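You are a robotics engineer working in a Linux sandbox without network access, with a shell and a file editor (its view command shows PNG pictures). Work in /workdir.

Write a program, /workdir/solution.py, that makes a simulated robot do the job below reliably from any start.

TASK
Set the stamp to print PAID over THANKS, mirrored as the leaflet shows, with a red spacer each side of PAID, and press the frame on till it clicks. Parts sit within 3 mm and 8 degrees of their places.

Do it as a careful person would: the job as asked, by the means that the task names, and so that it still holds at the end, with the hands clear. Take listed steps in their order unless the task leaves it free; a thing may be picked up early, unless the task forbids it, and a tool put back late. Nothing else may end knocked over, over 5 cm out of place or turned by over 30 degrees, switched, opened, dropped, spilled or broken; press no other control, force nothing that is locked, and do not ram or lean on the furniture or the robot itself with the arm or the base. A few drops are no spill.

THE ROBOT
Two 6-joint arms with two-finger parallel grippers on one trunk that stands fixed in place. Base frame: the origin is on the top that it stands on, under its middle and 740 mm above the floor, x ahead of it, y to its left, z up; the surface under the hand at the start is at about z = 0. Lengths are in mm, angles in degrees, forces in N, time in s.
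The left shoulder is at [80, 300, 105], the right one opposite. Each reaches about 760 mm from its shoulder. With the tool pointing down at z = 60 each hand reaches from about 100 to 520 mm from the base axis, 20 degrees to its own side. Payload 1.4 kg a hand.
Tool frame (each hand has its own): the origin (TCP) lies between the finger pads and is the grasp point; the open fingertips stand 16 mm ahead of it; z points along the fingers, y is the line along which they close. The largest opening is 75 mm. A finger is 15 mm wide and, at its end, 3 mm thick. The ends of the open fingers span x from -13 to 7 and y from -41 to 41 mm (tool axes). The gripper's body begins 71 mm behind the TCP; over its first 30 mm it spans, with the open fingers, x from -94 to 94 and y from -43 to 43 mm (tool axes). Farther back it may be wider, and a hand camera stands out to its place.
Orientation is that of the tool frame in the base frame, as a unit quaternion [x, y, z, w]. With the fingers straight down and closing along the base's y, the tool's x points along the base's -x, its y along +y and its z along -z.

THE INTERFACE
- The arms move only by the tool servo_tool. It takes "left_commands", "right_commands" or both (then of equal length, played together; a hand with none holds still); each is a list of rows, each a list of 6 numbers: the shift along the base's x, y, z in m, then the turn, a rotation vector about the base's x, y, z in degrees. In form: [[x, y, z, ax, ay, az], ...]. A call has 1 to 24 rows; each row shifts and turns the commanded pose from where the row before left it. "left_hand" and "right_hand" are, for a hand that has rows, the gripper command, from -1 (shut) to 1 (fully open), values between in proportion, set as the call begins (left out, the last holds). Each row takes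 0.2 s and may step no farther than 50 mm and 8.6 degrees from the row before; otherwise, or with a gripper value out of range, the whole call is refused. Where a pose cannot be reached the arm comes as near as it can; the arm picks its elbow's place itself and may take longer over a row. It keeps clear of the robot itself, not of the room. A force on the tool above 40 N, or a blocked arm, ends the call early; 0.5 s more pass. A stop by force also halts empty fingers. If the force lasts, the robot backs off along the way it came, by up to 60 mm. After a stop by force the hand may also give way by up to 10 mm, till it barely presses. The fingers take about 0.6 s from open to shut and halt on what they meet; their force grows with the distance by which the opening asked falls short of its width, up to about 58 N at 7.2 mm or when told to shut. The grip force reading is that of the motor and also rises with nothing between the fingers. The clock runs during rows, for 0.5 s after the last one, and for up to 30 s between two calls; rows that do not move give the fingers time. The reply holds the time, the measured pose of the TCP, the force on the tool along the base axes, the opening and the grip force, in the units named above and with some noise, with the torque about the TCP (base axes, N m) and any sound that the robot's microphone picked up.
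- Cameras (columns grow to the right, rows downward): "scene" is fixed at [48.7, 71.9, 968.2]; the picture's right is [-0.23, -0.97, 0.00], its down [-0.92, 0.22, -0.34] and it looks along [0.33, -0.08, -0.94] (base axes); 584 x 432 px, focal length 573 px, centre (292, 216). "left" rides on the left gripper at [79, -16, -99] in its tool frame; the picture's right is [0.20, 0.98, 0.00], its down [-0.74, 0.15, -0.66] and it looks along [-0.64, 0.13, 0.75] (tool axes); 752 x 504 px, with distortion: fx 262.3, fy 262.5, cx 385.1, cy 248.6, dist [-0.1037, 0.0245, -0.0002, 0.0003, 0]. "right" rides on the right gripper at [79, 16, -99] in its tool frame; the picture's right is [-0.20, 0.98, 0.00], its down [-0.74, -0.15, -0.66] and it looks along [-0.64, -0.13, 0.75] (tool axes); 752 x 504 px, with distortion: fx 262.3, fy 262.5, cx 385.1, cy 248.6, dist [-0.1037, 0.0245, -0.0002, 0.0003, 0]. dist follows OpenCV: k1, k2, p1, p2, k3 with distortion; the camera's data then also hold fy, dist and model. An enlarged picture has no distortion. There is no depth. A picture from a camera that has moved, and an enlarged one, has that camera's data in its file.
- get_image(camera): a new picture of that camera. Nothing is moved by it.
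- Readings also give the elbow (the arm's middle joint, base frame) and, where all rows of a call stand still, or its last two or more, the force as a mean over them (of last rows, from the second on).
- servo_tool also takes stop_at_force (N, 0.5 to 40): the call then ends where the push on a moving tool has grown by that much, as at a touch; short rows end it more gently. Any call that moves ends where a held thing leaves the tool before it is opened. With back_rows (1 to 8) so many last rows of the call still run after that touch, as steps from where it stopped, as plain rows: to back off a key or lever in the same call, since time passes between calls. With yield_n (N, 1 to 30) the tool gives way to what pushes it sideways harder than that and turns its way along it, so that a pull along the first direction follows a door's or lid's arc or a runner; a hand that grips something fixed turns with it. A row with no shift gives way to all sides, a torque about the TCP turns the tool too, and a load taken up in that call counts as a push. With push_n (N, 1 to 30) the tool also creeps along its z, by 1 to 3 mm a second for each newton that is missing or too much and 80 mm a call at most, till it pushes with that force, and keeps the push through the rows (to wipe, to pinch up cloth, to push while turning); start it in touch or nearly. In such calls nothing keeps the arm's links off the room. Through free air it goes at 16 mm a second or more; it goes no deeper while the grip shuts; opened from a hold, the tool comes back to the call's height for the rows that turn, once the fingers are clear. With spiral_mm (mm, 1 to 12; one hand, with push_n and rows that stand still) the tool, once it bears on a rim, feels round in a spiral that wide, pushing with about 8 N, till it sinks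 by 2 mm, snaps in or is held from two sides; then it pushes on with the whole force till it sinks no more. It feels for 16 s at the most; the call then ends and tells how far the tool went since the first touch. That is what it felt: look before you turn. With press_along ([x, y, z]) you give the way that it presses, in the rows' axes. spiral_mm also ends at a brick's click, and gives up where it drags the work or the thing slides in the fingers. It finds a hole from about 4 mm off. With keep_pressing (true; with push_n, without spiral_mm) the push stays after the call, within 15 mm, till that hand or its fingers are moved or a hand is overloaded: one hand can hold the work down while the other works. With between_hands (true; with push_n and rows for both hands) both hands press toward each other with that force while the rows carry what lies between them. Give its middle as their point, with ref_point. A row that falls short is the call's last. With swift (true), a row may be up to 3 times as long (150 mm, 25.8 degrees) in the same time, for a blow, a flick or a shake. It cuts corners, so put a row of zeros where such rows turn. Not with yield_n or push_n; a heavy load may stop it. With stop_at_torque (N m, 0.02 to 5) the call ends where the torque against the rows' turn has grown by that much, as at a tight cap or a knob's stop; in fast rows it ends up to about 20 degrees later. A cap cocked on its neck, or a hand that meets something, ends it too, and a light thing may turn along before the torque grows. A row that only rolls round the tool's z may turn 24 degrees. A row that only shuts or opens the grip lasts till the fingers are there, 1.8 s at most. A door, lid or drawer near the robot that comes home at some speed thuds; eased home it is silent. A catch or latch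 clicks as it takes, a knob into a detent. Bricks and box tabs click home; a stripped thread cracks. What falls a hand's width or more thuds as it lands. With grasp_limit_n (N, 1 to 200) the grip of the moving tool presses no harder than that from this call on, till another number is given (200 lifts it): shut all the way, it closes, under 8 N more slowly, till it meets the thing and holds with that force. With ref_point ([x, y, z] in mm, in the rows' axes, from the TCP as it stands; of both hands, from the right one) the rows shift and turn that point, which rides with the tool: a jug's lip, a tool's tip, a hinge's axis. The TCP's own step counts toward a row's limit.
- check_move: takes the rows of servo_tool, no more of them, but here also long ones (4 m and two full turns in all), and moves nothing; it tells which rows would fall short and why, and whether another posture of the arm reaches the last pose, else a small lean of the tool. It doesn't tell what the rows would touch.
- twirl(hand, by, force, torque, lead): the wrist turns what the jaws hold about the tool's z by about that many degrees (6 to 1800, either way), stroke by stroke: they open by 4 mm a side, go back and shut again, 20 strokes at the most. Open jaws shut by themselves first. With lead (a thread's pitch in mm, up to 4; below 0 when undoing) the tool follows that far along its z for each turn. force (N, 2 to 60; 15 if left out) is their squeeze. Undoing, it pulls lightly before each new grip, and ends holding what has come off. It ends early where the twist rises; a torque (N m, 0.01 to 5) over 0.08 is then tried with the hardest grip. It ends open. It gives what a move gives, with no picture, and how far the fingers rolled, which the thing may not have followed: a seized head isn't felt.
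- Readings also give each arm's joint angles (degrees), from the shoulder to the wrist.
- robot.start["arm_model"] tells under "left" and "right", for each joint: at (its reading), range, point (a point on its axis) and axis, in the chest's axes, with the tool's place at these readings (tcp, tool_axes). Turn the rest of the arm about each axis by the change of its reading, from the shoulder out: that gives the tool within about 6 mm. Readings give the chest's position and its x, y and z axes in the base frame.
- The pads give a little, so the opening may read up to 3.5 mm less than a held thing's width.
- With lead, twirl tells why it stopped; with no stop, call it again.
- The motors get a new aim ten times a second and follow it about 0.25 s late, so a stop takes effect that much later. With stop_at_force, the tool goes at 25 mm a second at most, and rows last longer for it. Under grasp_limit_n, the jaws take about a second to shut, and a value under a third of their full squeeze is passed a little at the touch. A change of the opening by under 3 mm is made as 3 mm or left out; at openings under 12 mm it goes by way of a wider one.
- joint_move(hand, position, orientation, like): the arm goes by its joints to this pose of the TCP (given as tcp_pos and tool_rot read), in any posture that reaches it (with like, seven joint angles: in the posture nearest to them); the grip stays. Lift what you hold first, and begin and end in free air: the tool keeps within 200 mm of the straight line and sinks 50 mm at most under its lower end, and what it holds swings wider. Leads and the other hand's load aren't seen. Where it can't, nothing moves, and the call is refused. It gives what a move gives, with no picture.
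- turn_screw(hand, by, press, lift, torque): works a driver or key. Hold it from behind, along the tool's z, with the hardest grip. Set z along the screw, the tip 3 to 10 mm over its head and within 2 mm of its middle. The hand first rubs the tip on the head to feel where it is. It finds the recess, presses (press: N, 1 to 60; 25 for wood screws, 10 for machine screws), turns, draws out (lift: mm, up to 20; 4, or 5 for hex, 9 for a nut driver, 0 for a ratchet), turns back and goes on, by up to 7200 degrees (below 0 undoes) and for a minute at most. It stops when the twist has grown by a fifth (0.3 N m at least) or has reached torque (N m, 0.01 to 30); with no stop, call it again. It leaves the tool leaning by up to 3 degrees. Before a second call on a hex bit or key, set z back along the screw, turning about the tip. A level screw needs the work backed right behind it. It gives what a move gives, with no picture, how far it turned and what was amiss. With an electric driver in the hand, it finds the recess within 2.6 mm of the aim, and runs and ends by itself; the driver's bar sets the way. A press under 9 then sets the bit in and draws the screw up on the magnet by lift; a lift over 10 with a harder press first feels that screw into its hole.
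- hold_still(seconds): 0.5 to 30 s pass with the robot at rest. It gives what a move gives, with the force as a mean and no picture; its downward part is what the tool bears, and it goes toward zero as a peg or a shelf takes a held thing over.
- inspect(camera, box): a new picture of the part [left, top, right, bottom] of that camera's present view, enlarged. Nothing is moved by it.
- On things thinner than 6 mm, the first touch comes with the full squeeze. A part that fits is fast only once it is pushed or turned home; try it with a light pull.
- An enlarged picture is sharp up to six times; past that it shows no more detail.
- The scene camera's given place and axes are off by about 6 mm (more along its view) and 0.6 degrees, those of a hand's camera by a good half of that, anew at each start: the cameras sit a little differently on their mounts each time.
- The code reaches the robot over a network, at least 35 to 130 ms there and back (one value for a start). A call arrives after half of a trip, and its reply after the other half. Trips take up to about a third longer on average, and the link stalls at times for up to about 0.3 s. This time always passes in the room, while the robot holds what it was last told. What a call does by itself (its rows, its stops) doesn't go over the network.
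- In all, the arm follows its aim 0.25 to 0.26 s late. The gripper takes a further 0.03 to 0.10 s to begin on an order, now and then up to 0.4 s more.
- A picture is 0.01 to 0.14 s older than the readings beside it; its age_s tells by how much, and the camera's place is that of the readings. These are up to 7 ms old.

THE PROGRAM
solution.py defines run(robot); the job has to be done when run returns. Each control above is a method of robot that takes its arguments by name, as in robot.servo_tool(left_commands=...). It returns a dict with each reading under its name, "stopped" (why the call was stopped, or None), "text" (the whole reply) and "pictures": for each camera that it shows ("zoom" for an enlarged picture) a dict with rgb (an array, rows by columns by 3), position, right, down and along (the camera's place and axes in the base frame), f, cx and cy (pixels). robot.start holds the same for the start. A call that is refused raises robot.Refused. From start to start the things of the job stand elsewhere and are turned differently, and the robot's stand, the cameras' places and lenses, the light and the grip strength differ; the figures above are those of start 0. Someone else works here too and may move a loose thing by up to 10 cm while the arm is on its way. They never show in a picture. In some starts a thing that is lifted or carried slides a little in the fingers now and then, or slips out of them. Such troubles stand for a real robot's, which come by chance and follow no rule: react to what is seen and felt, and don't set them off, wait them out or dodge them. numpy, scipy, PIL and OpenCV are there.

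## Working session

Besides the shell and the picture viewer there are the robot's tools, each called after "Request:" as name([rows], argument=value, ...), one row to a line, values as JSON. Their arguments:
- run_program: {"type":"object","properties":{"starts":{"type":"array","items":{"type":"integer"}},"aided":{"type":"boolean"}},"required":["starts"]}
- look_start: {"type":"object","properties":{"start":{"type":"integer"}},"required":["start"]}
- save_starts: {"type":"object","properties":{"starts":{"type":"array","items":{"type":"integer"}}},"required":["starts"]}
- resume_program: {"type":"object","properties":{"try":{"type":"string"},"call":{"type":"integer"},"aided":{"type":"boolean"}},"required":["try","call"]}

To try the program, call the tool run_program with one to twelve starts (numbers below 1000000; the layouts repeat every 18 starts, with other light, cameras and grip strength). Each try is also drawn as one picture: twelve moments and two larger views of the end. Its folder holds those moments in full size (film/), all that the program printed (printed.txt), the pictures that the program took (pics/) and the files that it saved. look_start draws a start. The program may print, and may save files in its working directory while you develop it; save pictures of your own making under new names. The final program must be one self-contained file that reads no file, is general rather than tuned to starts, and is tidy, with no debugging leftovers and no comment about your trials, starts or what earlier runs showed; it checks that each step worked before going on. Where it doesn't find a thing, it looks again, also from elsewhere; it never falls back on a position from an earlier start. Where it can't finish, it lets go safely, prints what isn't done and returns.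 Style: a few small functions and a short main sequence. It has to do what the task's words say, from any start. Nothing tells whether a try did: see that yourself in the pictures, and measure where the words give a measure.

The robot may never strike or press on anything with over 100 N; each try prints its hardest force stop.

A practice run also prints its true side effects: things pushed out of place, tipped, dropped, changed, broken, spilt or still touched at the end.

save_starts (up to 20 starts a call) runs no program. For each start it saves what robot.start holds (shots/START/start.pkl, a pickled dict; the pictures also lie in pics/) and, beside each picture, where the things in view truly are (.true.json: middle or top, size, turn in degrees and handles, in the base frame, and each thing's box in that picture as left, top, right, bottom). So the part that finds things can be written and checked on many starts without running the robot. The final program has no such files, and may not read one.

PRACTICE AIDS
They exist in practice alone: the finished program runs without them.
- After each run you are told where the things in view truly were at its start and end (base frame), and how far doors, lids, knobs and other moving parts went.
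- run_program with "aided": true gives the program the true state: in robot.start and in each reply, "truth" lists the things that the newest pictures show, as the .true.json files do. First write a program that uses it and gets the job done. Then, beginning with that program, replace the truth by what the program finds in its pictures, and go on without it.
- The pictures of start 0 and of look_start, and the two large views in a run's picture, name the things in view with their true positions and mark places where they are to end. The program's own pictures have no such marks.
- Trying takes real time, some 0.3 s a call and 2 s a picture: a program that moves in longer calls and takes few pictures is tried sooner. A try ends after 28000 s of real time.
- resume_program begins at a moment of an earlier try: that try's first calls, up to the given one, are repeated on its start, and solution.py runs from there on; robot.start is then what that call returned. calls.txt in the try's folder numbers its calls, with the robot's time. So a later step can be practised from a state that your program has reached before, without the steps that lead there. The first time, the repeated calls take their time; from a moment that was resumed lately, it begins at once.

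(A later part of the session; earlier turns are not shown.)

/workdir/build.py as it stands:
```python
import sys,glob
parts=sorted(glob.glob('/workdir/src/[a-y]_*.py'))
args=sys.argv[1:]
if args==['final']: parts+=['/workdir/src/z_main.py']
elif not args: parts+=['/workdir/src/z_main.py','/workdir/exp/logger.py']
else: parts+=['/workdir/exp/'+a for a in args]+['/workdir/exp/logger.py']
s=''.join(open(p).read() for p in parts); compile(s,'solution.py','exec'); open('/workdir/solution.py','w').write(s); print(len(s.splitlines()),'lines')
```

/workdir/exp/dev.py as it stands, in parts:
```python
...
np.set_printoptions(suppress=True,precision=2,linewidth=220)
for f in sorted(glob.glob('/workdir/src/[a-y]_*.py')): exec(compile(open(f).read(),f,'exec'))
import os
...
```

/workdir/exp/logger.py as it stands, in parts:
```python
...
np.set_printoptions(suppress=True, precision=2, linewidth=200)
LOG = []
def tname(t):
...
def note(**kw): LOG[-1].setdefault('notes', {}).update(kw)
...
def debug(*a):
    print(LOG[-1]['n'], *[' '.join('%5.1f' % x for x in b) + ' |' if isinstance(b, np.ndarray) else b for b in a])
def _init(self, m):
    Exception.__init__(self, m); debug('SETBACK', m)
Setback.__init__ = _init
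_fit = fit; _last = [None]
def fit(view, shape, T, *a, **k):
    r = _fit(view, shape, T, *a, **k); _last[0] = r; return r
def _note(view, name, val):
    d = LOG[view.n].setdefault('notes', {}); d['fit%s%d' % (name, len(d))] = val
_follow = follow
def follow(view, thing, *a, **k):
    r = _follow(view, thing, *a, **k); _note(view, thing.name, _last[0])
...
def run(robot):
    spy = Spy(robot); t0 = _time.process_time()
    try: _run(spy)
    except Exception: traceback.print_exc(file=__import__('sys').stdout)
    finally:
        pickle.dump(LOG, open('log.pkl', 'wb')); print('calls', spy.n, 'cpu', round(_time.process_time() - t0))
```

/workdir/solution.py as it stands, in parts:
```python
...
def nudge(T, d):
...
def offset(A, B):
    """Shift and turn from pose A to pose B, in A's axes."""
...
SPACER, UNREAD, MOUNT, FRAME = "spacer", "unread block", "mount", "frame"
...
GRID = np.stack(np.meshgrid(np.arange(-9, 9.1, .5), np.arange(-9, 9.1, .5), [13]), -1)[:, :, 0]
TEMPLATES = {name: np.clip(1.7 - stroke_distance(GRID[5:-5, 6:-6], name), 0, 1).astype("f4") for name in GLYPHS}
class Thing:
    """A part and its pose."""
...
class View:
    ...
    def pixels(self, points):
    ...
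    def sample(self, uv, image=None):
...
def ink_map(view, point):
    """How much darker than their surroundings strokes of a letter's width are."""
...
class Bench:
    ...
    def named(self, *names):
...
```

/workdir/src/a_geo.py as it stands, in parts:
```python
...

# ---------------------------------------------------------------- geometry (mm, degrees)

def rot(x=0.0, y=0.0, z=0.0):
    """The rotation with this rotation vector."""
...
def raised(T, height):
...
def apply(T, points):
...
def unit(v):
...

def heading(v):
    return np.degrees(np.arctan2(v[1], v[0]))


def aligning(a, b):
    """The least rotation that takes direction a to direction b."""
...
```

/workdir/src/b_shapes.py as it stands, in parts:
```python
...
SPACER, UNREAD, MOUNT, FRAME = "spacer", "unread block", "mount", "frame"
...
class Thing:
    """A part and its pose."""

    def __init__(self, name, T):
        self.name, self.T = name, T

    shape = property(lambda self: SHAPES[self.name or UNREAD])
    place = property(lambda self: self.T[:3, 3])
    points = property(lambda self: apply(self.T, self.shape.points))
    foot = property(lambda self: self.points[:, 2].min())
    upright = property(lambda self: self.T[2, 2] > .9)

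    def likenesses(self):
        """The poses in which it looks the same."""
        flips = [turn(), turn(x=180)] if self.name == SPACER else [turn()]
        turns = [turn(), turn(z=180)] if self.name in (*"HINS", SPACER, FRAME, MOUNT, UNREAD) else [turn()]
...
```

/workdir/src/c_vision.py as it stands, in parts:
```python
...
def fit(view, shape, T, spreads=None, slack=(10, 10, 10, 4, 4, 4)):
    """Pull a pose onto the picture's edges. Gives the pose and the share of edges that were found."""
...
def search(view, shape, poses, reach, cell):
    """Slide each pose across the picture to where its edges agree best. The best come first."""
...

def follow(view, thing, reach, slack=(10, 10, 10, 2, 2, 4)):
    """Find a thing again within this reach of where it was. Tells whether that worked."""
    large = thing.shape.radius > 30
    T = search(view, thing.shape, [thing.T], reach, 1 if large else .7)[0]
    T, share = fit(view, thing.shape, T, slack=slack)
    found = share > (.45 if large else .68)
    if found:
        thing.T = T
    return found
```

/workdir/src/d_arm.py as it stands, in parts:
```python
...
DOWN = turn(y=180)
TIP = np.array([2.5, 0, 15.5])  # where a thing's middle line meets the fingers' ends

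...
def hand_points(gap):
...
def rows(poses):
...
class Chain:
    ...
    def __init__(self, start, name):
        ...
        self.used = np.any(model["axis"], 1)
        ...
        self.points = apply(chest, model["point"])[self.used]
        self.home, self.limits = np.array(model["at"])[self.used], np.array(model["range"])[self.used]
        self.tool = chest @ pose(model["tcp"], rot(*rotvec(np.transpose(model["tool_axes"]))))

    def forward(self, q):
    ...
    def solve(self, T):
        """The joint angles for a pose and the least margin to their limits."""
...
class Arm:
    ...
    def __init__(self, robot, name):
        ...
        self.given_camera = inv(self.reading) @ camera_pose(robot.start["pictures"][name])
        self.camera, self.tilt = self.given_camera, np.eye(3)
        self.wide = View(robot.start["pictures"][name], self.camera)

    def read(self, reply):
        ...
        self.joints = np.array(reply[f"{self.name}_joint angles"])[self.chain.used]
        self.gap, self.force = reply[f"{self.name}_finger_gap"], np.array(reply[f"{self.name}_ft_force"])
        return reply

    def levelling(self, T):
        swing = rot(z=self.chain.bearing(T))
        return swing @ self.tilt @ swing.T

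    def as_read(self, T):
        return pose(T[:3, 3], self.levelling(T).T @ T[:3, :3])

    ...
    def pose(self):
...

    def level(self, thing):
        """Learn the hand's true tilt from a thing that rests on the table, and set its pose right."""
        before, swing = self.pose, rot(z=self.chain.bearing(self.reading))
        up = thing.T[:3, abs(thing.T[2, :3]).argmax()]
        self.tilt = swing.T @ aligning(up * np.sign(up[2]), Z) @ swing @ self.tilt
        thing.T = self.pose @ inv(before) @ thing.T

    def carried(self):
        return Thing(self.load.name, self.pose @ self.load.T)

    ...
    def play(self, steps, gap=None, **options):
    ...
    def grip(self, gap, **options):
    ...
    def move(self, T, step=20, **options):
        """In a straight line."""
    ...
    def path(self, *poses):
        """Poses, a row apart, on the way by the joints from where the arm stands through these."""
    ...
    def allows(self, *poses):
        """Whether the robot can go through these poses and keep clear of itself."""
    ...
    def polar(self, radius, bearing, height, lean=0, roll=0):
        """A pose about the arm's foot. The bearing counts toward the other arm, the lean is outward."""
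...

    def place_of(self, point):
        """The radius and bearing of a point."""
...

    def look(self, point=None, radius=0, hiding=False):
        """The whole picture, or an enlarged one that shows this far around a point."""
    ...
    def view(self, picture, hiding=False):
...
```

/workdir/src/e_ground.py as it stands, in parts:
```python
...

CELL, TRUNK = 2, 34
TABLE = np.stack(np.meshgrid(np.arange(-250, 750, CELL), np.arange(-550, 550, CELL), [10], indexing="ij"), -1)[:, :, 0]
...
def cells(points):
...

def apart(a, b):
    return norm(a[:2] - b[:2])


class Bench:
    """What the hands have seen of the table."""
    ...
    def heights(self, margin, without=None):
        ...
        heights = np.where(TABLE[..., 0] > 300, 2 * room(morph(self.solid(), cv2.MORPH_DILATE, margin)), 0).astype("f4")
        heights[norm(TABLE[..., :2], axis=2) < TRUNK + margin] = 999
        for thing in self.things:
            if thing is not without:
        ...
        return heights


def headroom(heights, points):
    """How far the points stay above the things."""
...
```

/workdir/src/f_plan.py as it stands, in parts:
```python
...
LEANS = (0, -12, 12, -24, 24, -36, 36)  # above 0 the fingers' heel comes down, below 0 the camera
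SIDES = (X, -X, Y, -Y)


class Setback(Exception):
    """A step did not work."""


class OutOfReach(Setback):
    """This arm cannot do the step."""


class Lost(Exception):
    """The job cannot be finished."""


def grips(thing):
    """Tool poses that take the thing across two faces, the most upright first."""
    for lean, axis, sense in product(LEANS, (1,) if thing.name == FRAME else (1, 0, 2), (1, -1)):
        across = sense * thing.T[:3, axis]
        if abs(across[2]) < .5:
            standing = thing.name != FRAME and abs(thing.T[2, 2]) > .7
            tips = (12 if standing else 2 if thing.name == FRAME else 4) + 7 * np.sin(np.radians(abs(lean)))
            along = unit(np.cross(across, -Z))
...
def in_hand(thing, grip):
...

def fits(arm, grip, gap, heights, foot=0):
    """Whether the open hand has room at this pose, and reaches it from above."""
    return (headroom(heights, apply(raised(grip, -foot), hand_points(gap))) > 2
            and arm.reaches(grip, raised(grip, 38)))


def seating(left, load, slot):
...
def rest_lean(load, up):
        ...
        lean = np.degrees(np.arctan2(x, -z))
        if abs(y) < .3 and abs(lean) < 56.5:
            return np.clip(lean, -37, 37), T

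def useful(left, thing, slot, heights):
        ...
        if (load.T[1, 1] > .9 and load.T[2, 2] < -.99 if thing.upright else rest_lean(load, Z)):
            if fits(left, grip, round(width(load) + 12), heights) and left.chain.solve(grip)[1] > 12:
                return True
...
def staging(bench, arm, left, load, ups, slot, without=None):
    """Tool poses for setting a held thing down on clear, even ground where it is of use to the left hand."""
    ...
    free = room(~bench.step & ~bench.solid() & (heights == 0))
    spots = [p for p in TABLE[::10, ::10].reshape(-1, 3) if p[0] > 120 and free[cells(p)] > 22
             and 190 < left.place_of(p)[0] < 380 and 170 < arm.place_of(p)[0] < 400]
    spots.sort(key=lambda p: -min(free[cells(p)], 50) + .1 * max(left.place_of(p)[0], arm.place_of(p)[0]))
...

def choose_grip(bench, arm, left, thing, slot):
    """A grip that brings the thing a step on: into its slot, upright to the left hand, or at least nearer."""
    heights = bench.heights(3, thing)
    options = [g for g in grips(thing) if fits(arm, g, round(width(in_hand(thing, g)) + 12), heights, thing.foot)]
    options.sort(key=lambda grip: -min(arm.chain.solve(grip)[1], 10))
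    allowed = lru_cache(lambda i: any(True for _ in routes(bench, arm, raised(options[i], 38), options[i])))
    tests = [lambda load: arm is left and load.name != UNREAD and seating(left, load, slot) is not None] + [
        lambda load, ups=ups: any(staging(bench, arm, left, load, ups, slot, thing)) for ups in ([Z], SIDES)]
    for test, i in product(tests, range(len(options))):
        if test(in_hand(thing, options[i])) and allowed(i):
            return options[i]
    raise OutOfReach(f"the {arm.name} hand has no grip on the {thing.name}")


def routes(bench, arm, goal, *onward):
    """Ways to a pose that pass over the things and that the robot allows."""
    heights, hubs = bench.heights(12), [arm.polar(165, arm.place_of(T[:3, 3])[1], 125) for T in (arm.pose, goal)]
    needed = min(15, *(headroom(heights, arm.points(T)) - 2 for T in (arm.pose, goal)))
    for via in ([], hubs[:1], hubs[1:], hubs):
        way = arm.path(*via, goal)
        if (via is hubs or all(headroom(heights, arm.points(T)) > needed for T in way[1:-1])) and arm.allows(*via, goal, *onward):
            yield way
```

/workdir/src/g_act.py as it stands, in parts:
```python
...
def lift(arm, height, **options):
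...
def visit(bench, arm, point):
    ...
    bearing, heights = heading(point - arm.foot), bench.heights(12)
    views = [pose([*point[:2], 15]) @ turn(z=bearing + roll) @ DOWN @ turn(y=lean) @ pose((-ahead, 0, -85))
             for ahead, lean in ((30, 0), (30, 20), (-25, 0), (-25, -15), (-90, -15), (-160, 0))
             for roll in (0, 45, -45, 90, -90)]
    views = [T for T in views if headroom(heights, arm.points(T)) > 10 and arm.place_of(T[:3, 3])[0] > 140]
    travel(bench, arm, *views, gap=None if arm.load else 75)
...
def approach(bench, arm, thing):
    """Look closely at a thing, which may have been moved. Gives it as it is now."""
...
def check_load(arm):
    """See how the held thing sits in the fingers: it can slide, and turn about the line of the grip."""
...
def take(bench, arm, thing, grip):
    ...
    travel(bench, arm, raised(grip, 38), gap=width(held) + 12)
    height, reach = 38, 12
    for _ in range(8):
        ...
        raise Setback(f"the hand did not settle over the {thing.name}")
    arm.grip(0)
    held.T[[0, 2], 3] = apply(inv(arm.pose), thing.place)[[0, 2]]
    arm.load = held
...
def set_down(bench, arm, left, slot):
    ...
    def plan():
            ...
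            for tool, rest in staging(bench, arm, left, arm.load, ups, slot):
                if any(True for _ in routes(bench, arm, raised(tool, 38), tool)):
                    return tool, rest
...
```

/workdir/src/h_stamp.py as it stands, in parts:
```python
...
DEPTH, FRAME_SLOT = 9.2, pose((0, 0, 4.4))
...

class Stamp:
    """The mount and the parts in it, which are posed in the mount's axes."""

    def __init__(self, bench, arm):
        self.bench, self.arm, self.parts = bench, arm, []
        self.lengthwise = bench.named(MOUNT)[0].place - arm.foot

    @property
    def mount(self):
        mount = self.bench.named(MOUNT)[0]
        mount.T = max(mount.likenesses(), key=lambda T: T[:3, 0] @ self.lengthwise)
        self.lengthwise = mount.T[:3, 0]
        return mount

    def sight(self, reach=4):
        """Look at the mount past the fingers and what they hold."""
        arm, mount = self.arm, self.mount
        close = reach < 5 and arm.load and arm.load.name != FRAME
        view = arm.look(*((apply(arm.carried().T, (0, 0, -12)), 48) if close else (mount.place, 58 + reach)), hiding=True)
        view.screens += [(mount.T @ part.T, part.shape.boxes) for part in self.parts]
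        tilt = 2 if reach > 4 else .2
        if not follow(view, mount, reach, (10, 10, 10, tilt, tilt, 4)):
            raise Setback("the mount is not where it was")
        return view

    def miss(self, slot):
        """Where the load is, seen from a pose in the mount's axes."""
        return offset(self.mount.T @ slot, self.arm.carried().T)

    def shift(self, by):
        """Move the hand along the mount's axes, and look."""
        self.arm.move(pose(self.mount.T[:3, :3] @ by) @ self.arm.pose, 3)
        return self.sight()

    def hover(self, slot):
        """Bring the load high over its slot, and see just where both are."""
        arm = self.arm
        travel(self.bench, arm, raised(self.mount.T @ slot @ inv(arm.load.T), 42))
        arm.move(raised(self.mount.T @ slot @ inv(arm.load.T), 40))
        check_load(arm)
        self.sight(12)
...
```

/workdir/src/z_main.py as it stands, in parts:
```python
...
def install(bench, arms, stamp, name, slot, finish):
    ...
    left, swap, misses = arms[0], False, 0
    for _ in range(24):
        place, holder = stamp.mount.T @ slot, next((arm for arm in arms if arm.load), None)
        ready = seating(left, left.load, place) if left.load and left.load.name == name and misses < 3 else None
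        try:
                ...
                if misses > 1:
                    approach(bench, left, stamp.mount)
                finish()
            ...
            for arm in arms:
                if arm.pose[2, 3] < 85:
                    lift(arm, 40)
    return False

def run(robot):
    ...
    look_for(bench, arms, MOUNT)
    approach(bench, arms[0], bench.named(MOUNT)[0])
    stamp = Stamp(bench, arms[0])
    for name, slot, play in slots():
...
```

View /workdir/pics/m.png

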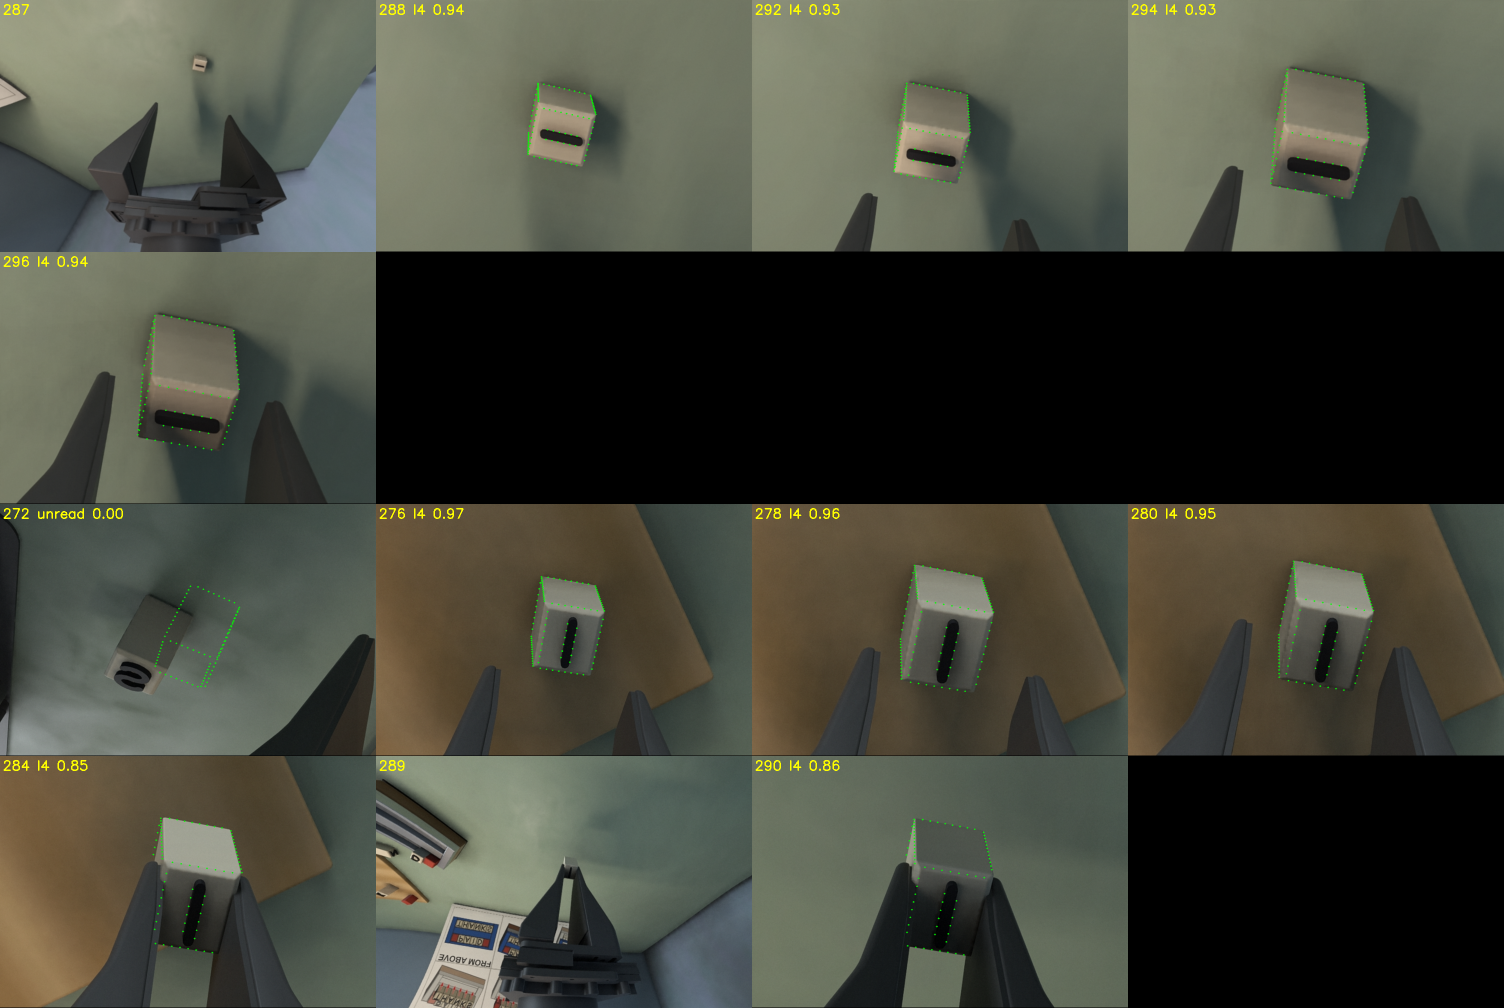

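```bash
cd /workdir/exp; python show.py 16:1 500 502 504 514 346 528 s=.8 c=3
```

```text
(no output)
```

View /workdir/pics/m.png

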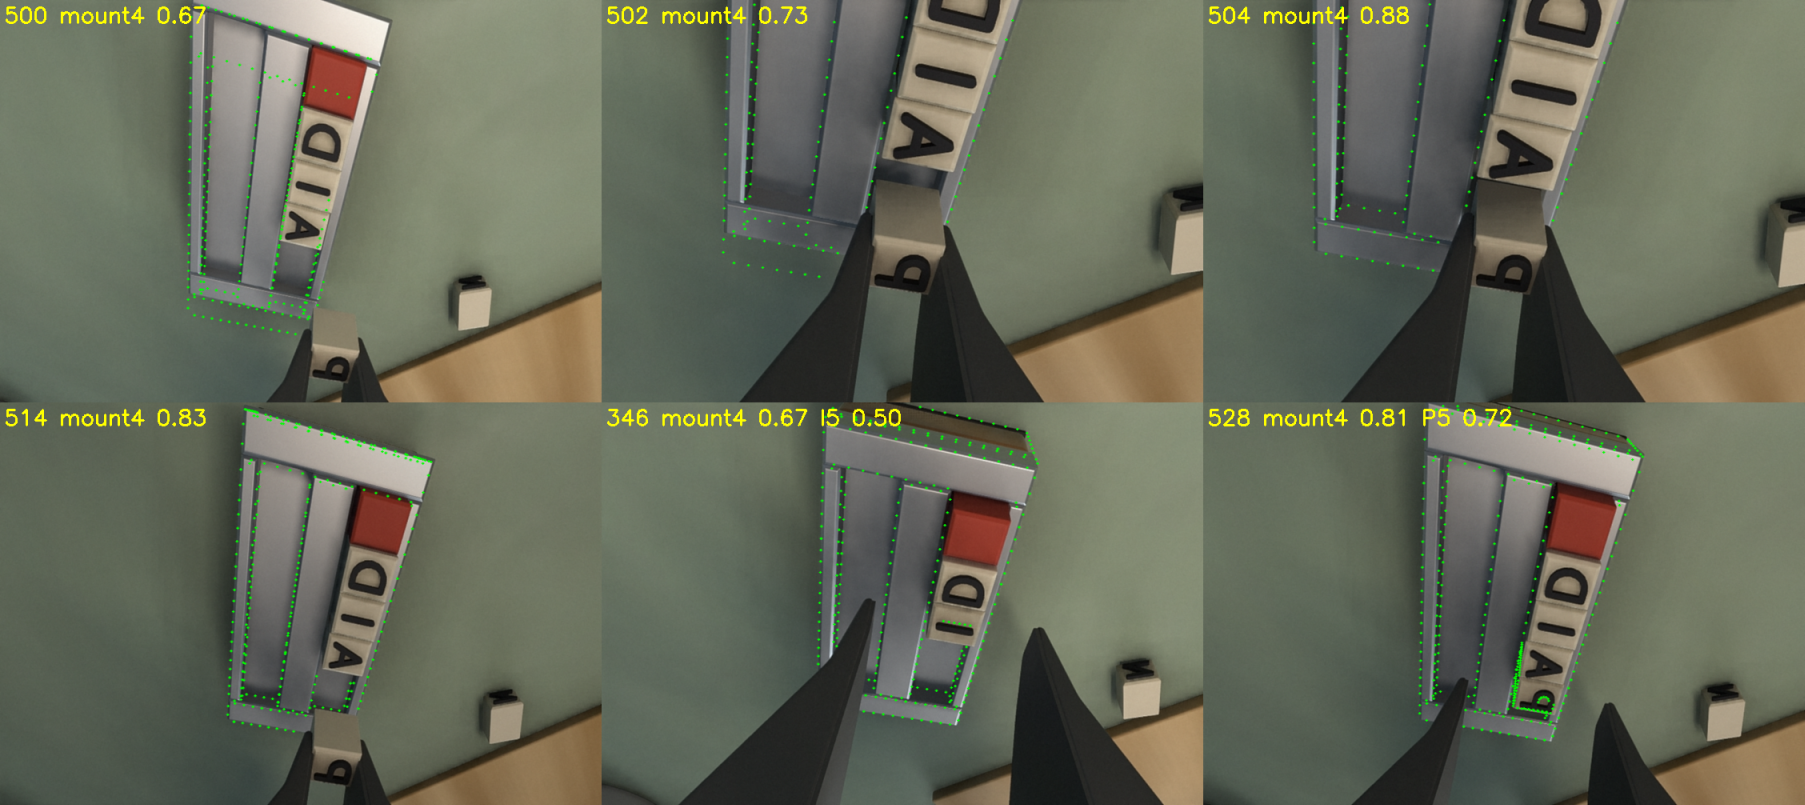

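```bash
cd /workdir/exp; python calls.py 16:7 250-264 D spacer mount| grep -v check | cut -c1-250; python c3.py 16:7 | head -12 | cut -c1-60; python show.py 16:7 251 256 260 264 s=.9 c=2
```

```text
250 l 1 [ 1.6  0.4 -5.3  0.3  0.5 -0.1]  [287.6, 90.4, 92.8] 14.2 [-0.9, 0.8, 0.7]  
    251 [('mount', [267.0, 72.0, 18.0], 92.0, 0), ('spacer', [418.0, -139.0, 19.0], -92.0, 0), ('D', [281.0, 90.0, 80.0], -88.0, 0), ('spacer', [281.0, 108.0, 37.0], 93.0, 0)]
    252 [('mount', [267.0, 72.0, 18.0], 92.0, 0), ('spacer', [418.0, -139.0, 19.0], -92.0, 0), ('D', [281.0, 90.0, 80.0], -88.0, 0), ('spacer', [281.0, 108.0, 37.0], 93.0, 0)]
253 l 4 [  0.9  -0.1 -27.2   0.1  -0.3   0. ]  [288.7, 89.8, 68.2] 14.2 [-0.7, 0.5, 0.5]  
    254 [('mount', [267.0, 72.0, 18.0], 92.0, 0), ('spacer', [418.0, -139.0, 19.0], -92.0, 0), ('D', [282.0, 90.0, 55.0], -88.0, 1), ('spacer', [281.0, 108.0, 37.0], 93.0, 0)]
255 l 5 [  0.    0.  -13.3   0.    0.    0. ]  [288.7, 89.7, 55.1] 14.2 [0.4, -0.4, -0.1]  
    256 [('mount', [267.0, 72.0, 18.0], 92.0, 0), ('spacer', [418.0, -139.0, 19.0], -92.0, 0), ('D', [282.0, 90.0, 42.0], -88.0, 1), ('spacer', [281.0, 108.0, 37.0], 93.0, 0)]
257 l 2 [-0.   5.4 -2.   0.   0.   0. ]  [288.8, 91.6, 53.6] 14.2 [-0.3, -1.5, 2.0]  
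    258 [('mount', [267.0, 72.0, 18.0], 92.0, 0), ('spacer', [418.0, -139.0, 19.0], -92.0, 0), ('D', [282.0, 92.0, 41.0], -88.0, 1), ('spacer', [281.0, 108.0, 37.0], 93.0, 0)]
259 l 2 [-0.   4.1 -0.6  0.   0.   0. ]  [288.9, 92.3, 54.0] 14.2 [0.2, -1.9, 3.1]  
    260 [('mount', [267.0, 72.0, 18.0], 92.0, 0), ('spacer', [418.0, -139.0, 19.0], -92.0, 0), ('D', [282.0, 92.0, 41.0], -88.0, 2), ('spacer', [281.0, 108.0, 37.0], 93.0, 0)]
261 l 5 [0. 0. 0. 0. 0. 0.] g22 [289.3, 93.6, 53.9] 22.2 [0.6, -1.5, 2.2]  
262 l 2 [ 0.  0. 24.  0.  0.  0.]  [286.3, 98.4, 69.9] 22.2 [-0.6, 0.0, -1.0]  
263 l 5 [0. 0. 0. 0. 0. 0.] g45 [287.7, 98.7, 70.9] 45.3 [-0.7, 0.4, -0.3]  
    264 [('mount', [267.0, 72.0, 18.0], 92.0, 0), ('spacer', [418.0, -139.0, 19.0], -92.0, 0), ('D', [281.0, 92.0, 39.0], -88.0, 0), ('spacer', [281.0, 108.0, 37.0], 93.0, 0)]
16:7 113 spacer H [ 0.3 -0.5 22.1] lean -1 free [-0.5  0.2  
16:7 123 spacer H [ 0.  -0.6 22.5] lean -1 free [-0.6  0.3  
16:7 161 spacer H [ 1.5  0.2 15.9] lean 0 free [-0.1 -0.4 -0
16:7 165 spacer H [ 1.5  0.2 15.9] lean 0 free [-0.   0.3  0
16:7 206 unread block H [ 2.9  0.1 15.9] lean -54 free [ 0.4
16:7 214 unread block H [ 2.8  0.1 15.6] lean -51 free [ 0.6
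16:7 247 D H [ 1.7  0.2 13. ] lean 0 free [ 0.2  0.3 -0.2  1
16:7 251 D H [ 1.7  0.2 13. ] lean 0 free [ 0.3  0.2 -0.3  0
16:7 283 unread block H [ 1.5 -1.1 14.2] lean -88 free [ 0.6
16:7 290 unread block H [ 1.4 -1.1 14.5] lean -87 free [ 0.2
16:7 328 unread block H [ 3.   0.9 20.2] lean 57 free [-1.4 
16:7 335 unread block H [ 2.8  0.9 20.6] lean 57 free [-1.7 
```

View /workdir/pics/m.png

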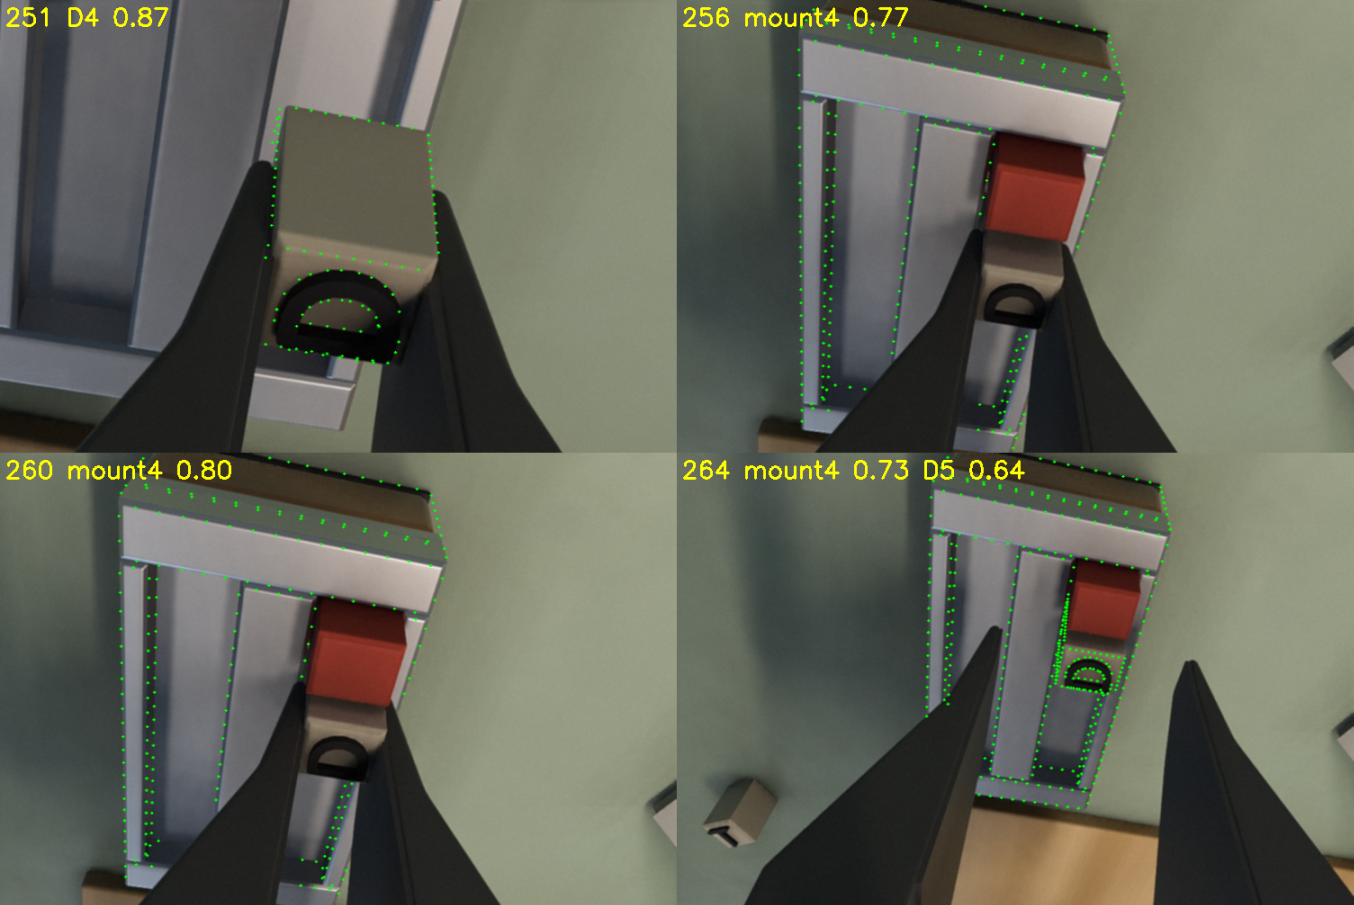

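```bash
cd /workdir; cat > exp/ed.py <<'E'
def sub(f,a,b,n=1):
    f='/workdir/src/'+f if '/' not in f else f
    s=open(f).read(); assert s.count(a)>=1,(f,a); assert n==0 or s.count(a)==n,(f,a,s.count(a)); open(f,'w').write(s.replace(a,b))
def func(f,name,new):
    """replace a top-level function or class"""
    import re
    f='/workdir/src/'+f; s=open(f).read()
    m=re.search(r'^(def|class) %s\b.*?(?=^\S|\Z)'%name,s,re.S|re.M); assert m,name
    tail='\n\n' if m.end()<len(s) else ''
    open(f,'w').write(s[:m.start()]+(new.strip('\n')+'\n'+tail if new else '')+s[m.end():])
def meth(f,name,new):
    import re
    f='/workdir/src/'+f; s=open(f).read()
    m=re.search(r'^    def %s\b.*?\n(?=\n    \S|\n\n\S|\Z)'%name,s,re.S|re.M); assert m,name
    open(f,'w').write(s[:m.start()]+(new.strip('\n')+'\n' if new else '')+s[m.end()+(0 if new else 1):])
E
cd exp; python - <<'E'
from ed import *
# geometry / exceptions
sub('a_geo.py','''# ---------------------------------------------------------------- geometry''','''
class Setback(Exception):
    """A step did not work."""


class OutOfReach(Setback):
    """This arm cannot do the step."""


class Slip(Setback):
    """The held thing has left the fingers."""


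class Lost(Exception):
    """The job cannot be finished."""


# ---------------------------------------------------------------- geometry''')
for n in ('Setback','OutOfReach','Lost','width'): func('f_plan.py',n,'')
func('e_ground.py','apart','')
sub('a_geo.py','def heading(v):','''def apart(a, b):
    return norm(a[:2] - b[:2])


def heading(v):''')
sub('b_shapes.py','''    upright = property(lambda self: self.T[2, 2] > .9)
''','''    upright = property(lambda self: self.T[2, 2] > .9)
    width = property(lambda self: self.shape.size[abs(self.T[1, :3]).argmax()])  # along y, the line of a grip
''')
sub('b_shapes.py','GLYPHS}\n\n\n\nclass','GLYPHS}\n\n\nclass')
import re
for f in ('f_plan.py','g_act.py'):
    s=open('/workdir/src/'+f).read()
    s=s.replace('width(in_hand(thing, g))','in_hand(thing, g).width'); s=re.sub(r'width\(([\w.]+)\)',r'\1.width',s)
    open('/workdir/src/'+f,'w').write(s)
func('c_vision.py','follow','''
def follow(view, thing, reach, slack=(10, 10, 10, 2, 2, 4)):
    """Find a thing again within this reach of where it was. Tells whether that worked."""
    large = thing.shape.radius > 30
    poses = [pose((thing.place - view.eye) * s) @ thing.T for s in ((0, -.07, .07) if reach > 10 else (0,))]
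    fits = [fit(view, thing.shape, T, slack=slack) for T in search(view, thing.shape, poses, reach, 1 if large else .7)]
    T, share = max(fits, key=lambda result: result[1])
    if reach > 10:
        T, share = fit(view, thing.shape, T, slack=slack)
    found = share > (.45 if large else .66)
    if found:
        thing.T = T
    return found
''')
# arm
sub('d_arm.py','np.array([2.5, 0, 15.5])','np.array([3.3, 0, 15.5])')
sub('d_arm.py','''np.array(model["range"])[self.used]
''','''np.array(model["range"])[self.used]
        self.limits[2, 0] = 35  # a straighter elbow makes the hand unsteady
''')
sub('d_arm.py','self.camera, self.tilt = self.given_camera, np.eye(3)','self.camera, self.tilts = self.given_camera, []  # tilts: (place, what the readings lack there)')
sub('d_arm.py','''np.array(reply[f"{self.name}_ft_force"])
''','''np.array(reply[f"{self.name}_ft_force"])
        if self.load and self.gap < self.load.width - 6:
            name, self.load = self.load.name, None
            raise Slip(f"the {name} is not in the fingers")
''')
meth('d_arm.py','levelling','''
    def levelling(self, T):
        swing = rot(z=self.chain.bearing(T))
        _, tilt = min(self.tilts, key=lambda entry: apart(entry[0], T[:3, 3]), default=(None, np.eye(3)))
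        return swing @ tilt @ swing.T
''')
meth('d_arm.py','level','''
    def level(self, thing):
        """Learn the hand's true tilt here from a thing that rests on the table, and set its pose right."""
        before, here, swing = self.pose, self.reading[:3, 3], rot(z=self.chain.bearing(self.reading))
        up = thing.T[:3, abs(thing.T[2, :3]).argmax()]
        tilt = swing.T @ aligning(up * np.sign(up[2]), Z) @ self.levelling(self.reading) @ swing
        self.tilts = [entry for entry in self.tilts if apart(entry[0], here) > 60] + [(here, tilt)]
        thing.T = self.pose @ inv(before) @ thing.T
''')
meth('d_arm.py','reaches','''
    def ease(self, *poses):
        """The least margin to the joints' limits at these poses."""
        return min(self.chain.solve(self.as_read(T))[1] for T in poses)

    def reaches(self, *poses):
        return self.ease(*poses) > 2
''')
# ground
sub('e_ground.py','CELL, TRUNK = 2, 34','CELL = 2')
sub('e_ground.py','''        heights[norm(TABLE[..., :2], axis=2) < TRUNK + margin] = 999
''','')
func('e_ground.py','headroom','''
def trunk_room(points):
    """How far the points stay from the robot's trunk, which has a wide foot and leans back."""
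    x, y, z = points.T
    return (np.hypot(x + .3 * np.maximum(z - 80, 0), y) - np.interp(z, (35, 50, 80), (50, 38, 30))).min()


def headroom(heights, points):
    """How far the points stay above the things."""
    below = heights[cells(points)]
    return np.where(below > 0, points[:, 2] - below, 99).min()


def clearance(heights, points):
    return min(headroom(heights, points), trunk_room(points))
''')
# plan
sub('f_plan.py','(12 if standing','(13 if standing')
func('f_plan.py','fits','''
def fits(arm, grip, gap, heights, foot=0):
    """Whether the open hand has room at this pose, and reaches it from above."""
    points = apply(raised(grip, -foot), hand_points(gap))
    return headroom(heights, points) > 2 and trunk_room(points) > 3 and arm.reaches(grip, raised(grip, 38))
''')
func('f_plan.py','seating','''
def seating(bench, left, load, slot):
    """The likeness of a held thing with which the hand can set it in the slot, the camera over the filled side."""
    for T in load.likenesses():
        tool = slot @ inv(T)
        if (T[1, 1] > .9 and T[2, 2] < -.88 and left.reaches(tool, raised(tool, HOVER))
                and any(routes(bench, left, raised(tool, HOVER), pose(unit(left.foot - slot[:3, 3]) * 10) @ tool))):
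            return T
''')
sub('f_plan.py','''SIDES = (X, -X, Y, -Y)
''','''SIDES = (X, -X, Y, -Y)
HOVER = 45
''')
sub('f_plan.py','abs(lean) < 56.5','abs(lean) < 61'); sub('f_plan.py','np.clip(lean, -37, 37)','np.clip(lean, -40, 40)')
sub('f_plan.py','left.chain.solve(grip)[1] > 12','left.ease(grip) > 10')
sub('f_plan.py','''and 190 < left.place_of(p)[0] < 380 and 170 < arm.place_of(p)[0] < 400]''','''and 190 < left.place_of(p)[0] < 410 and 170 < arm.place_of(p)[0] < 430 and left.place_of(p)[1] > -15]''')
sub('f_plan.py','p[0] > 120','p[0] > 130')
func('f_plan.py','choose_grip','''
def choose_grip(bench, arm, left, thing, slot):
    """A grip that brings the thing a step on: into its slot, upright to the left hand, or at least nearer."""
    heights = bench.heights(3, thing)
    options = [g for g in grips(thing) if fits(arm, g, round(in_hand(thing, g).width + 12), heights, thing.foot)]
    options.sort(key=lambda g: -min(arm.ease(g, raised(g, 38)), 7) - min(trunk_room(apply(g, hand_points(28))), 25) / 3)
    allowed = lru_cache(lambda i: any(routes(bench, arm, raised(options[i], 38), options[i])))
    tests = [lambda load: arm is left and load.name != UNREAD and seating(bench, left, load, slot) is not None] + [
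        lambda load, ups=ups: any(staging(bench, arm, left, load, ups, slot, thing)) for ups in ([Z], SIDES)]
    for test, i in product(tests, range(len(options))):
        if test(in_hand(thing, options[i])) and allowed(i):
            return options[i]
    raise OutOfReach(f"the {arm.name} hand has no grip on the {thing.name}")
''')
func('f_plan.py','routes','''
def routes(bench, arm, goal, *onward):
    """Ways to a pose that keep well clear of the things and that the robot allows, the shortest first."""
    heights, ends, tight = bench.heights(15), (arm.pose, goal), []
    spare = [clearance(heights, arm.points(T)) - 2 for T in ends]
    first, last = ([[], [arm.hub(T, 290)], [arm.hub(T, 150)]] for T in ends)
    for via in sorted((a + b for a, b in product(first, last)), key=len):
        way = arm.path(*via, goal)
        lack = max(min(35, *(s + .4 * apart(T[:3, 3], end[:3, 3]) for s, end in zip(spare, ends)))
                   - clearance(heights, arm.points(T)) for T in way[1:])
        if lack > 0:
            tight.append((lack, via, way))
        elif arm.allows(*via, goal, *onward):
            yield way
            return
    for lack, via, way in sorted(tight, key=lambda entry: entry[0])[:2]:
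        if lack < 25 and arm.allows(*via, goal, *onward):
            yield way
''')
sub('d_arm.py','''    def place_of(self, point):''','''    def hub(self, T, farthest):
        """A pose from which to travel, high over this one or nearer to the arm's foot."""
        radius, bearing = self.place_of(T[:3, 3])
        roll = (heading(T[:3, 1]) - heading(T[:3, 3] - self.foot) + 90) % 360 - 180
        return self.polar(np.clip(radius, 150, farthest), bearing, 140, 0, np.clip(roll, -90, 90) * (farthest > 200))

    def place_of(self, point):''')
E
cat ../src/g_act.py | sed -n 1,50p
```

```text
# ---------------------------------------------------------------- moving things

SURVEY = {  # radius, bearing and lean of the poses from which each hand looks the table over
    "left": ((300, 0, 0), (300, 35, 0), (300, 65, 0), (175, 125, 0), (175, 90, 0), (175, 50, 0)),
    "right": ((300, 0, 0), (300, 25, 0), (300, 50, 0), (410, 28, 0), (410, 5, 0), (175, 5, -15), (175, 60, -15), (175, 100, 0)),
}


def travel(bench, arm, *goals, gap=None):
    """Go to the first of these poses that can be reached."""
    for goal in goals:
        for way in routes(bench, arm, goal) if arm.reaches(goal) else ():
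            if arm.play(rows(way), gap)["stopped"]:
                raise Setback(f"the {arm.name} arm was stopped on its way")
            return
    raise OutOfReach(f"the {arm.name} arm has no way there")


def lift(arm, height, **options):
    while height > 20 and not arm.reaches(raised(arm.pose, height)):
        height -= 5
    arm.move(raised(arm.pose, height), **options)


def park(bench, arm):
    rest = arm.polar(210, -15, 125)
    if apart(arm.pose[:3, 3], rest[:3, 3]) > 30:
        with suppress(Setback):
            travel(bench, arm, rest)


def calibrate(arm):
    views = []
    for radius, bearing, lean in SURVEY[arm.name][2::-1]:
        arm.play(rows(arm.path(arm.polar(radius, bearing, 110, lean))), 75)
        views.append(arm.look(apply(arm.pose, (6, 0, 15)), 48))
    arm.calibrate(views)


def survey(bench, arm, swing=0):
    for radius, bearing, lean in SURVEY[arm.name]:
        T = arm.polar(radius, bearing + swing, 110, lean)
        if radius <= 300 or headroom(bench.heights(12), arm.points(T)) > 10:
            with suppress(Setback):
                travel(bench, arm, T, gap=75)
                bench.scan(arm)
    park(bench, arm)
```

```bash
cd /workdir/exp; python - <<'E'
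from ed import *
func('f_plan.py','routes','''
def route(bench, arm, goal, *onward):
    """A short way to a pose that keeps well clear of the things and that the robot allows, or None."""
    heights, ends, tight = bench.heights(15), (arm.pose, goal), []
    spare = [clearance(heights, arm.points(T)) - 2 for T in ends]
    first, last = ([[], [arm.hub(T, 290)], [arm.hub(T, 150)]] for T in ends)
    for via in sorted((a + b for a, b in product(first, last)), key=len):
        way = arm.path(*via, goal)
        lack = max(min(35, *(s + .4 * apart(T[:3, 3], end[:3, 3]) for s, end in zip(spare, ends)))
                   - clearance(heights, arm.points(T)) for T in way[1:])
        if lack > 0:
            tight.append((lack, via, way))
        elif arm.allows(*via, goal, *onward):
            return way
    tight.sort(key=lambda entry: entry[0])
    return next((way for lack, via, way in tight[:2] if lack < 25 and arm.allows(*via, goal, *onward)), None)
''')
sub('f_plan.py','any(routes(bench, left, raised(tool, HOVER), pose(unit(left.foot - slot[:3, 3]) * 10) @ tool))):','route(bench, left, raised(tool, HOVER), pose(unit(left.foot - slot[:3, 3]) * 10) @ tool)):')
sub('f_plan.py','any(routes(bench, arm, raised(options[i], 38), options[i]))','route(bench, arm, raised(options[i], 38), options[i])')
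sub('d_arm.py','bearing, 140, 0,','bearing, 135, 0,')
sub('g_act.py','''    "left": ((300, 0, 0), (300, 35, 0), (300, 65, 0), (175, 125, 0), (175, 90, 0), (175, 50, 0)),
    "right": ((300, 0, 0), (300, 25, 0), (300, 50, 0), (410, 28, 0), (410, 5, 0), (175, 5, -15), (175, 60, -15), (175, 100, 0)),''','''    "left": ((300, 0, 0), (300, 33, 0), (300, 62, 0), (150, 125, 0), (150, 90, 0), (150, 45, 0), (170, 0, 0)),
    "right": ((300, 0, 0), (300, 25, 0), (300, 50, 0), (420, 28, 12), (420, 5, 12), (175, 5, -15), (160, 60, -15), (150, 100, 0)),''')
func('g_act.py','travel','''
def travel(bench, arm, *goals, gap=None):
    """Go to the first of these poses that can be reached, and come to rest."""
    way = next(filter(None, (route(bench, arm, goal) for goal in goals if arm.reaches(goal))), None)
    if way is None:
        raise OutOfReach(f"the {arm.name} arm has no way there")
    if arm.play(rows(way + way[-1:] * 3), gap)["stopped"]:
        raise Setback(f"the {arm.name} arm was stopped on its way")
''')
sub('g_act.py','''    views = [T for T in views if headroom(heights, arm.points(T)) > 10 and arm.place_of(T[:3, 3])[0] > 140]''','''    views = [T for T in views if clearance(heights, arm.points(T)) > 15 and arm.place_of(T[:3, 3])[0] > 140]''')
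sub('g_act.py','pose((-ahead, 0, -85))','pose((-ahead, 0, -95))')
sub('g_act.py','''    if arm.gap < arm.load.width - 6:
        arm.load = None
        raise Setback(f"the {thing.name} is not in the fingers")
''','')
sub('g_act.py','height, reach = 38, 12','height, reach = 38, 24')
sub('g_act.py','''    arm.grip(0)
''','''    if norm(grip[:3, 3] - arm.pose[:3, 3]) > 1.3:
        arm.move(grip)
    arm.grip(0)
''')
sub('g_act.py','any(True for _ in routes(bench, arm, raised(tool, 38), tool))','route(bench, arm, raised(tool, 38), tool)')
s=open('/workdir/src/h_stamp.py').read()
s=s[:s.index('class Stamp')]+'''class Stamp:
    """The mount and the parts in it, which are posed in the mount's axes."""

    def __init__(self, bench, arm):
        self.bench, self.arm, self.parts = bench, arm, []
        self.locate(bench.named(MOUNT)[0].place - arm.foot)

    def locate(self, lengthwise):
        """Find the mount from above. Of its two ends, this one is to be its x."""
        seen = approach(self.bench, self.arm, self.bench.named(MOUNT)[0])
        self.mount = Thing(MOUNT, max(seen.likenesses(), key=lambda T: T[:3, 0] @ lengthwise))

    def sight(self, reach=4):
        """Look at the mount past the fingers and what they hold."""
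        view = self.arm.look(self.mount.place, 54 + reach, hiding=True)
        view.screens += [(self.mount.T @ part.T, part.shape.boxes) for part in self.parts]
        tilt = 2 if reach > 4 else .3
        if not follow(view, self.mount, reach, (10, 10, 10, tilt, tilt, 4)):
            raise Setback("the mount is not where it was")
        if reach > 4:
            self.arm.level(self.mount)
        return self.arm.view(view.picture)

    def holds(self, view, part):
        """How plainly the picture shows the part's top where it belongs."""
        T = self.mount.T @ part.T
        if part.name == SPACER:
            return np.mean(view.sample(view.pixels(apply(T, GRID[10:-10, 16:-8] - 2.5 * Z)))[..., 1] > .6)
        face = view.sample(view.pixels(apply(T, GRID)), ink_map(view, T[:3, 3]))
        return cv2.matchTemplate(face, TEMPLATES[part.name], cv2.TM_CCOEFF_NORMED).max()

    def miss(self, slot):
        """Where the load is, seen from a pose in the mount's axes."""
        return offset(self.mount.T @ slot, self.arm.carried().T)

    def shift(self, by):
        """Move the hand along the mount's axes, and look."""
        self.arm.move(pose(self.mount.T[:3, :3] @ by) @ self.arm.pose, 3)
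        return self.sight()

    def hover(self, slot):
        """Bring the load high over its slot, and see just where both are."""
        arm = self.arm
        travel(self.bench, arm, raised(self.mount.T @ slot @ inv(arm.load.T), HOVER))
        check_load(arm)
        self.sight(22)
        arm.move(raised(self.mount.T @ slot @ inv(arm.load.T), 36))
        view = self.sight(6)
        debug("hover", *[f"{p.name} {self.holds(view, p):.2f}" for p in self.parts])

    def align(self, slot, tolerance):
        """Bring the load to a pose in the mount's axes."""
        arm, gain = self.arm, 1
        for _ in range(7):
            arm.move(nudge(arm.carried().T, gain * offset(arm.carried().T, self.mount.T @ slot)) @ inv(arm.load.T), 8)
            self.sight()
            debug("align", self.miss(slot), arm.force)
            if (abs(self.miss(slot)) < tolerance).all():
                return
            if self.miss(slot)[2] > 7:
                raise Setback(f"the {arm.load.name} is held up above its place")
            gain = .75


def seat(stamp, slot, play):
    """Lower the held block into the channel beside its neighbour, and slide it up against it."""
    arm, beside = stamp.arm, slot @ pose((play, 0, 0))
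    stamp.hover(beside)
    along_row = .6 if play < 2 else 2.5
    if play < 2:
        stamp.align(raised(beside, 28), (along_row, 1, 3, 2, 2, 1.5))
    stamp.align(raised(beside, 13), (along_row + .3, .8, 2.5, 2, 2, 1.5))
    tips = apply(slot @ inv(arm.load.T), hand_points(14))[:, 2].min()
    height = np.clip(2 - tips, 1.5, 4)
    stamp.shift((0, 0, height - stamp.miss(slot)[2]))
    debug("down", stamp.miss(slot), arm.force, tips)
    if stamp.miss(slot)[2] > DEPTH - 1.5:
        raise Setback(f"the {arm.load.name} did not enter the channel")
    for _ in range(4):
        before = stamp.miss(slot)
        stamp.shift((-before[0] - .7 if play > 2 else 0, 0, height - before[2]))
        debug("slide", stamp.miss(slot), arm.force, stamp.mount.place)
        if play < 2 or stamp.miss(slot)[0] < .3 or stamp.miss(slot)[0] > before[0] - .3:
            break
    stamp.parts.append(Thing(arm.load.name, slot))
    arm.grip(22)
    arm.load = None
    lift(arm, 24)
    arm.move(raised(arm.pose, 20), gap=60)
    view = stamp.sight(8)
    debug("end", *[f"{p.name} {stamp.holds(view, p):.2f}" for p in stamp.parts])
    if min(stamp.holds(view, p) for p in stamp.parts) < .4:
        raise Lost("a part is out of its slot")


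'''+s[s.index('def cap'):]
open('/workdir/src/h_stamp.py','w').write(s)
sub('z_main.py','''    approach(bench, arms[0], bench.named(MOUNT)[0])
''','')
sub('z_main.py','seating(left, left.load, place)','seating(bench, left, left.load, place)')
sub('z_main.py','approach(bench, left, stamp.mount)','stamp.locate(stamp.mount.T[:3, 0])')
sub('z_main.py','range(24)','range(36)')
sub('z_main.py','''                if arm.pose[2, 3] < 85:
                    lift(arm, 40)''','''                if arm.pose[2, 3] < 85:
                    with suppress(Slip):
                        lift(arm, 40)''')
sub('/workdir/exp/logger.py','''def _init(self, m):
    Exception.__init__(self, m); debug('SETBACK', m)''','''def _init(self, m):
    Exception.__init__(self, m); debug('SETBACK', m); SETBACKS.append(m)
    if len(SETBACKS) > 14: raise Lost('too many setbacks')
SETBACKS = []
_choose = choose_grip
def choose_grip(bench, arm, left, thing, slot):
    try: return _choose(bench, arm, left, thing, slot)
    except OutOfReach:
        note(state=dict(things=[(t.name, t.T) for t in bench.things], ground=np.packbits(bench.ground), step=np.packbits(bench.step), thing=bench.things.index(thing), slot=slot, arm=arm.name,
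                        arms={a.name: (a.tilts, a.joints, a.reading, a.gap) for a in (arm, left)})); raise''')
E
cd ..; python build.py; python -m pyflakes solution.py 2>/dev/null | head
```

```text
1279 lines
```

```bash
cd /workdir; ls runs/016_start1 | head -20; cd exp; python - <<'E'
from ed import *
sub('/workdir/exp/logger.py',"else b for b in a])","else b for b in a], file=DBG, flush=True)")
sub('/workdir/exp/logger.py',"LOG = []","LOG = []; DBG = open('dbg.txt', 'w')")
sub('/workdir/exp/logger.py',"except Exception: traceback.print_exc(file=__import__('sys').stdout)","except Exception as e: traceback.print_exc(file=DBG); DBG.flush(); print(repr(e))")
E
cd ..; python build.py
```

```text
calls.txt
film
film.png
log.pkl
pics
printed.txt
solution.py
1279 lines
```

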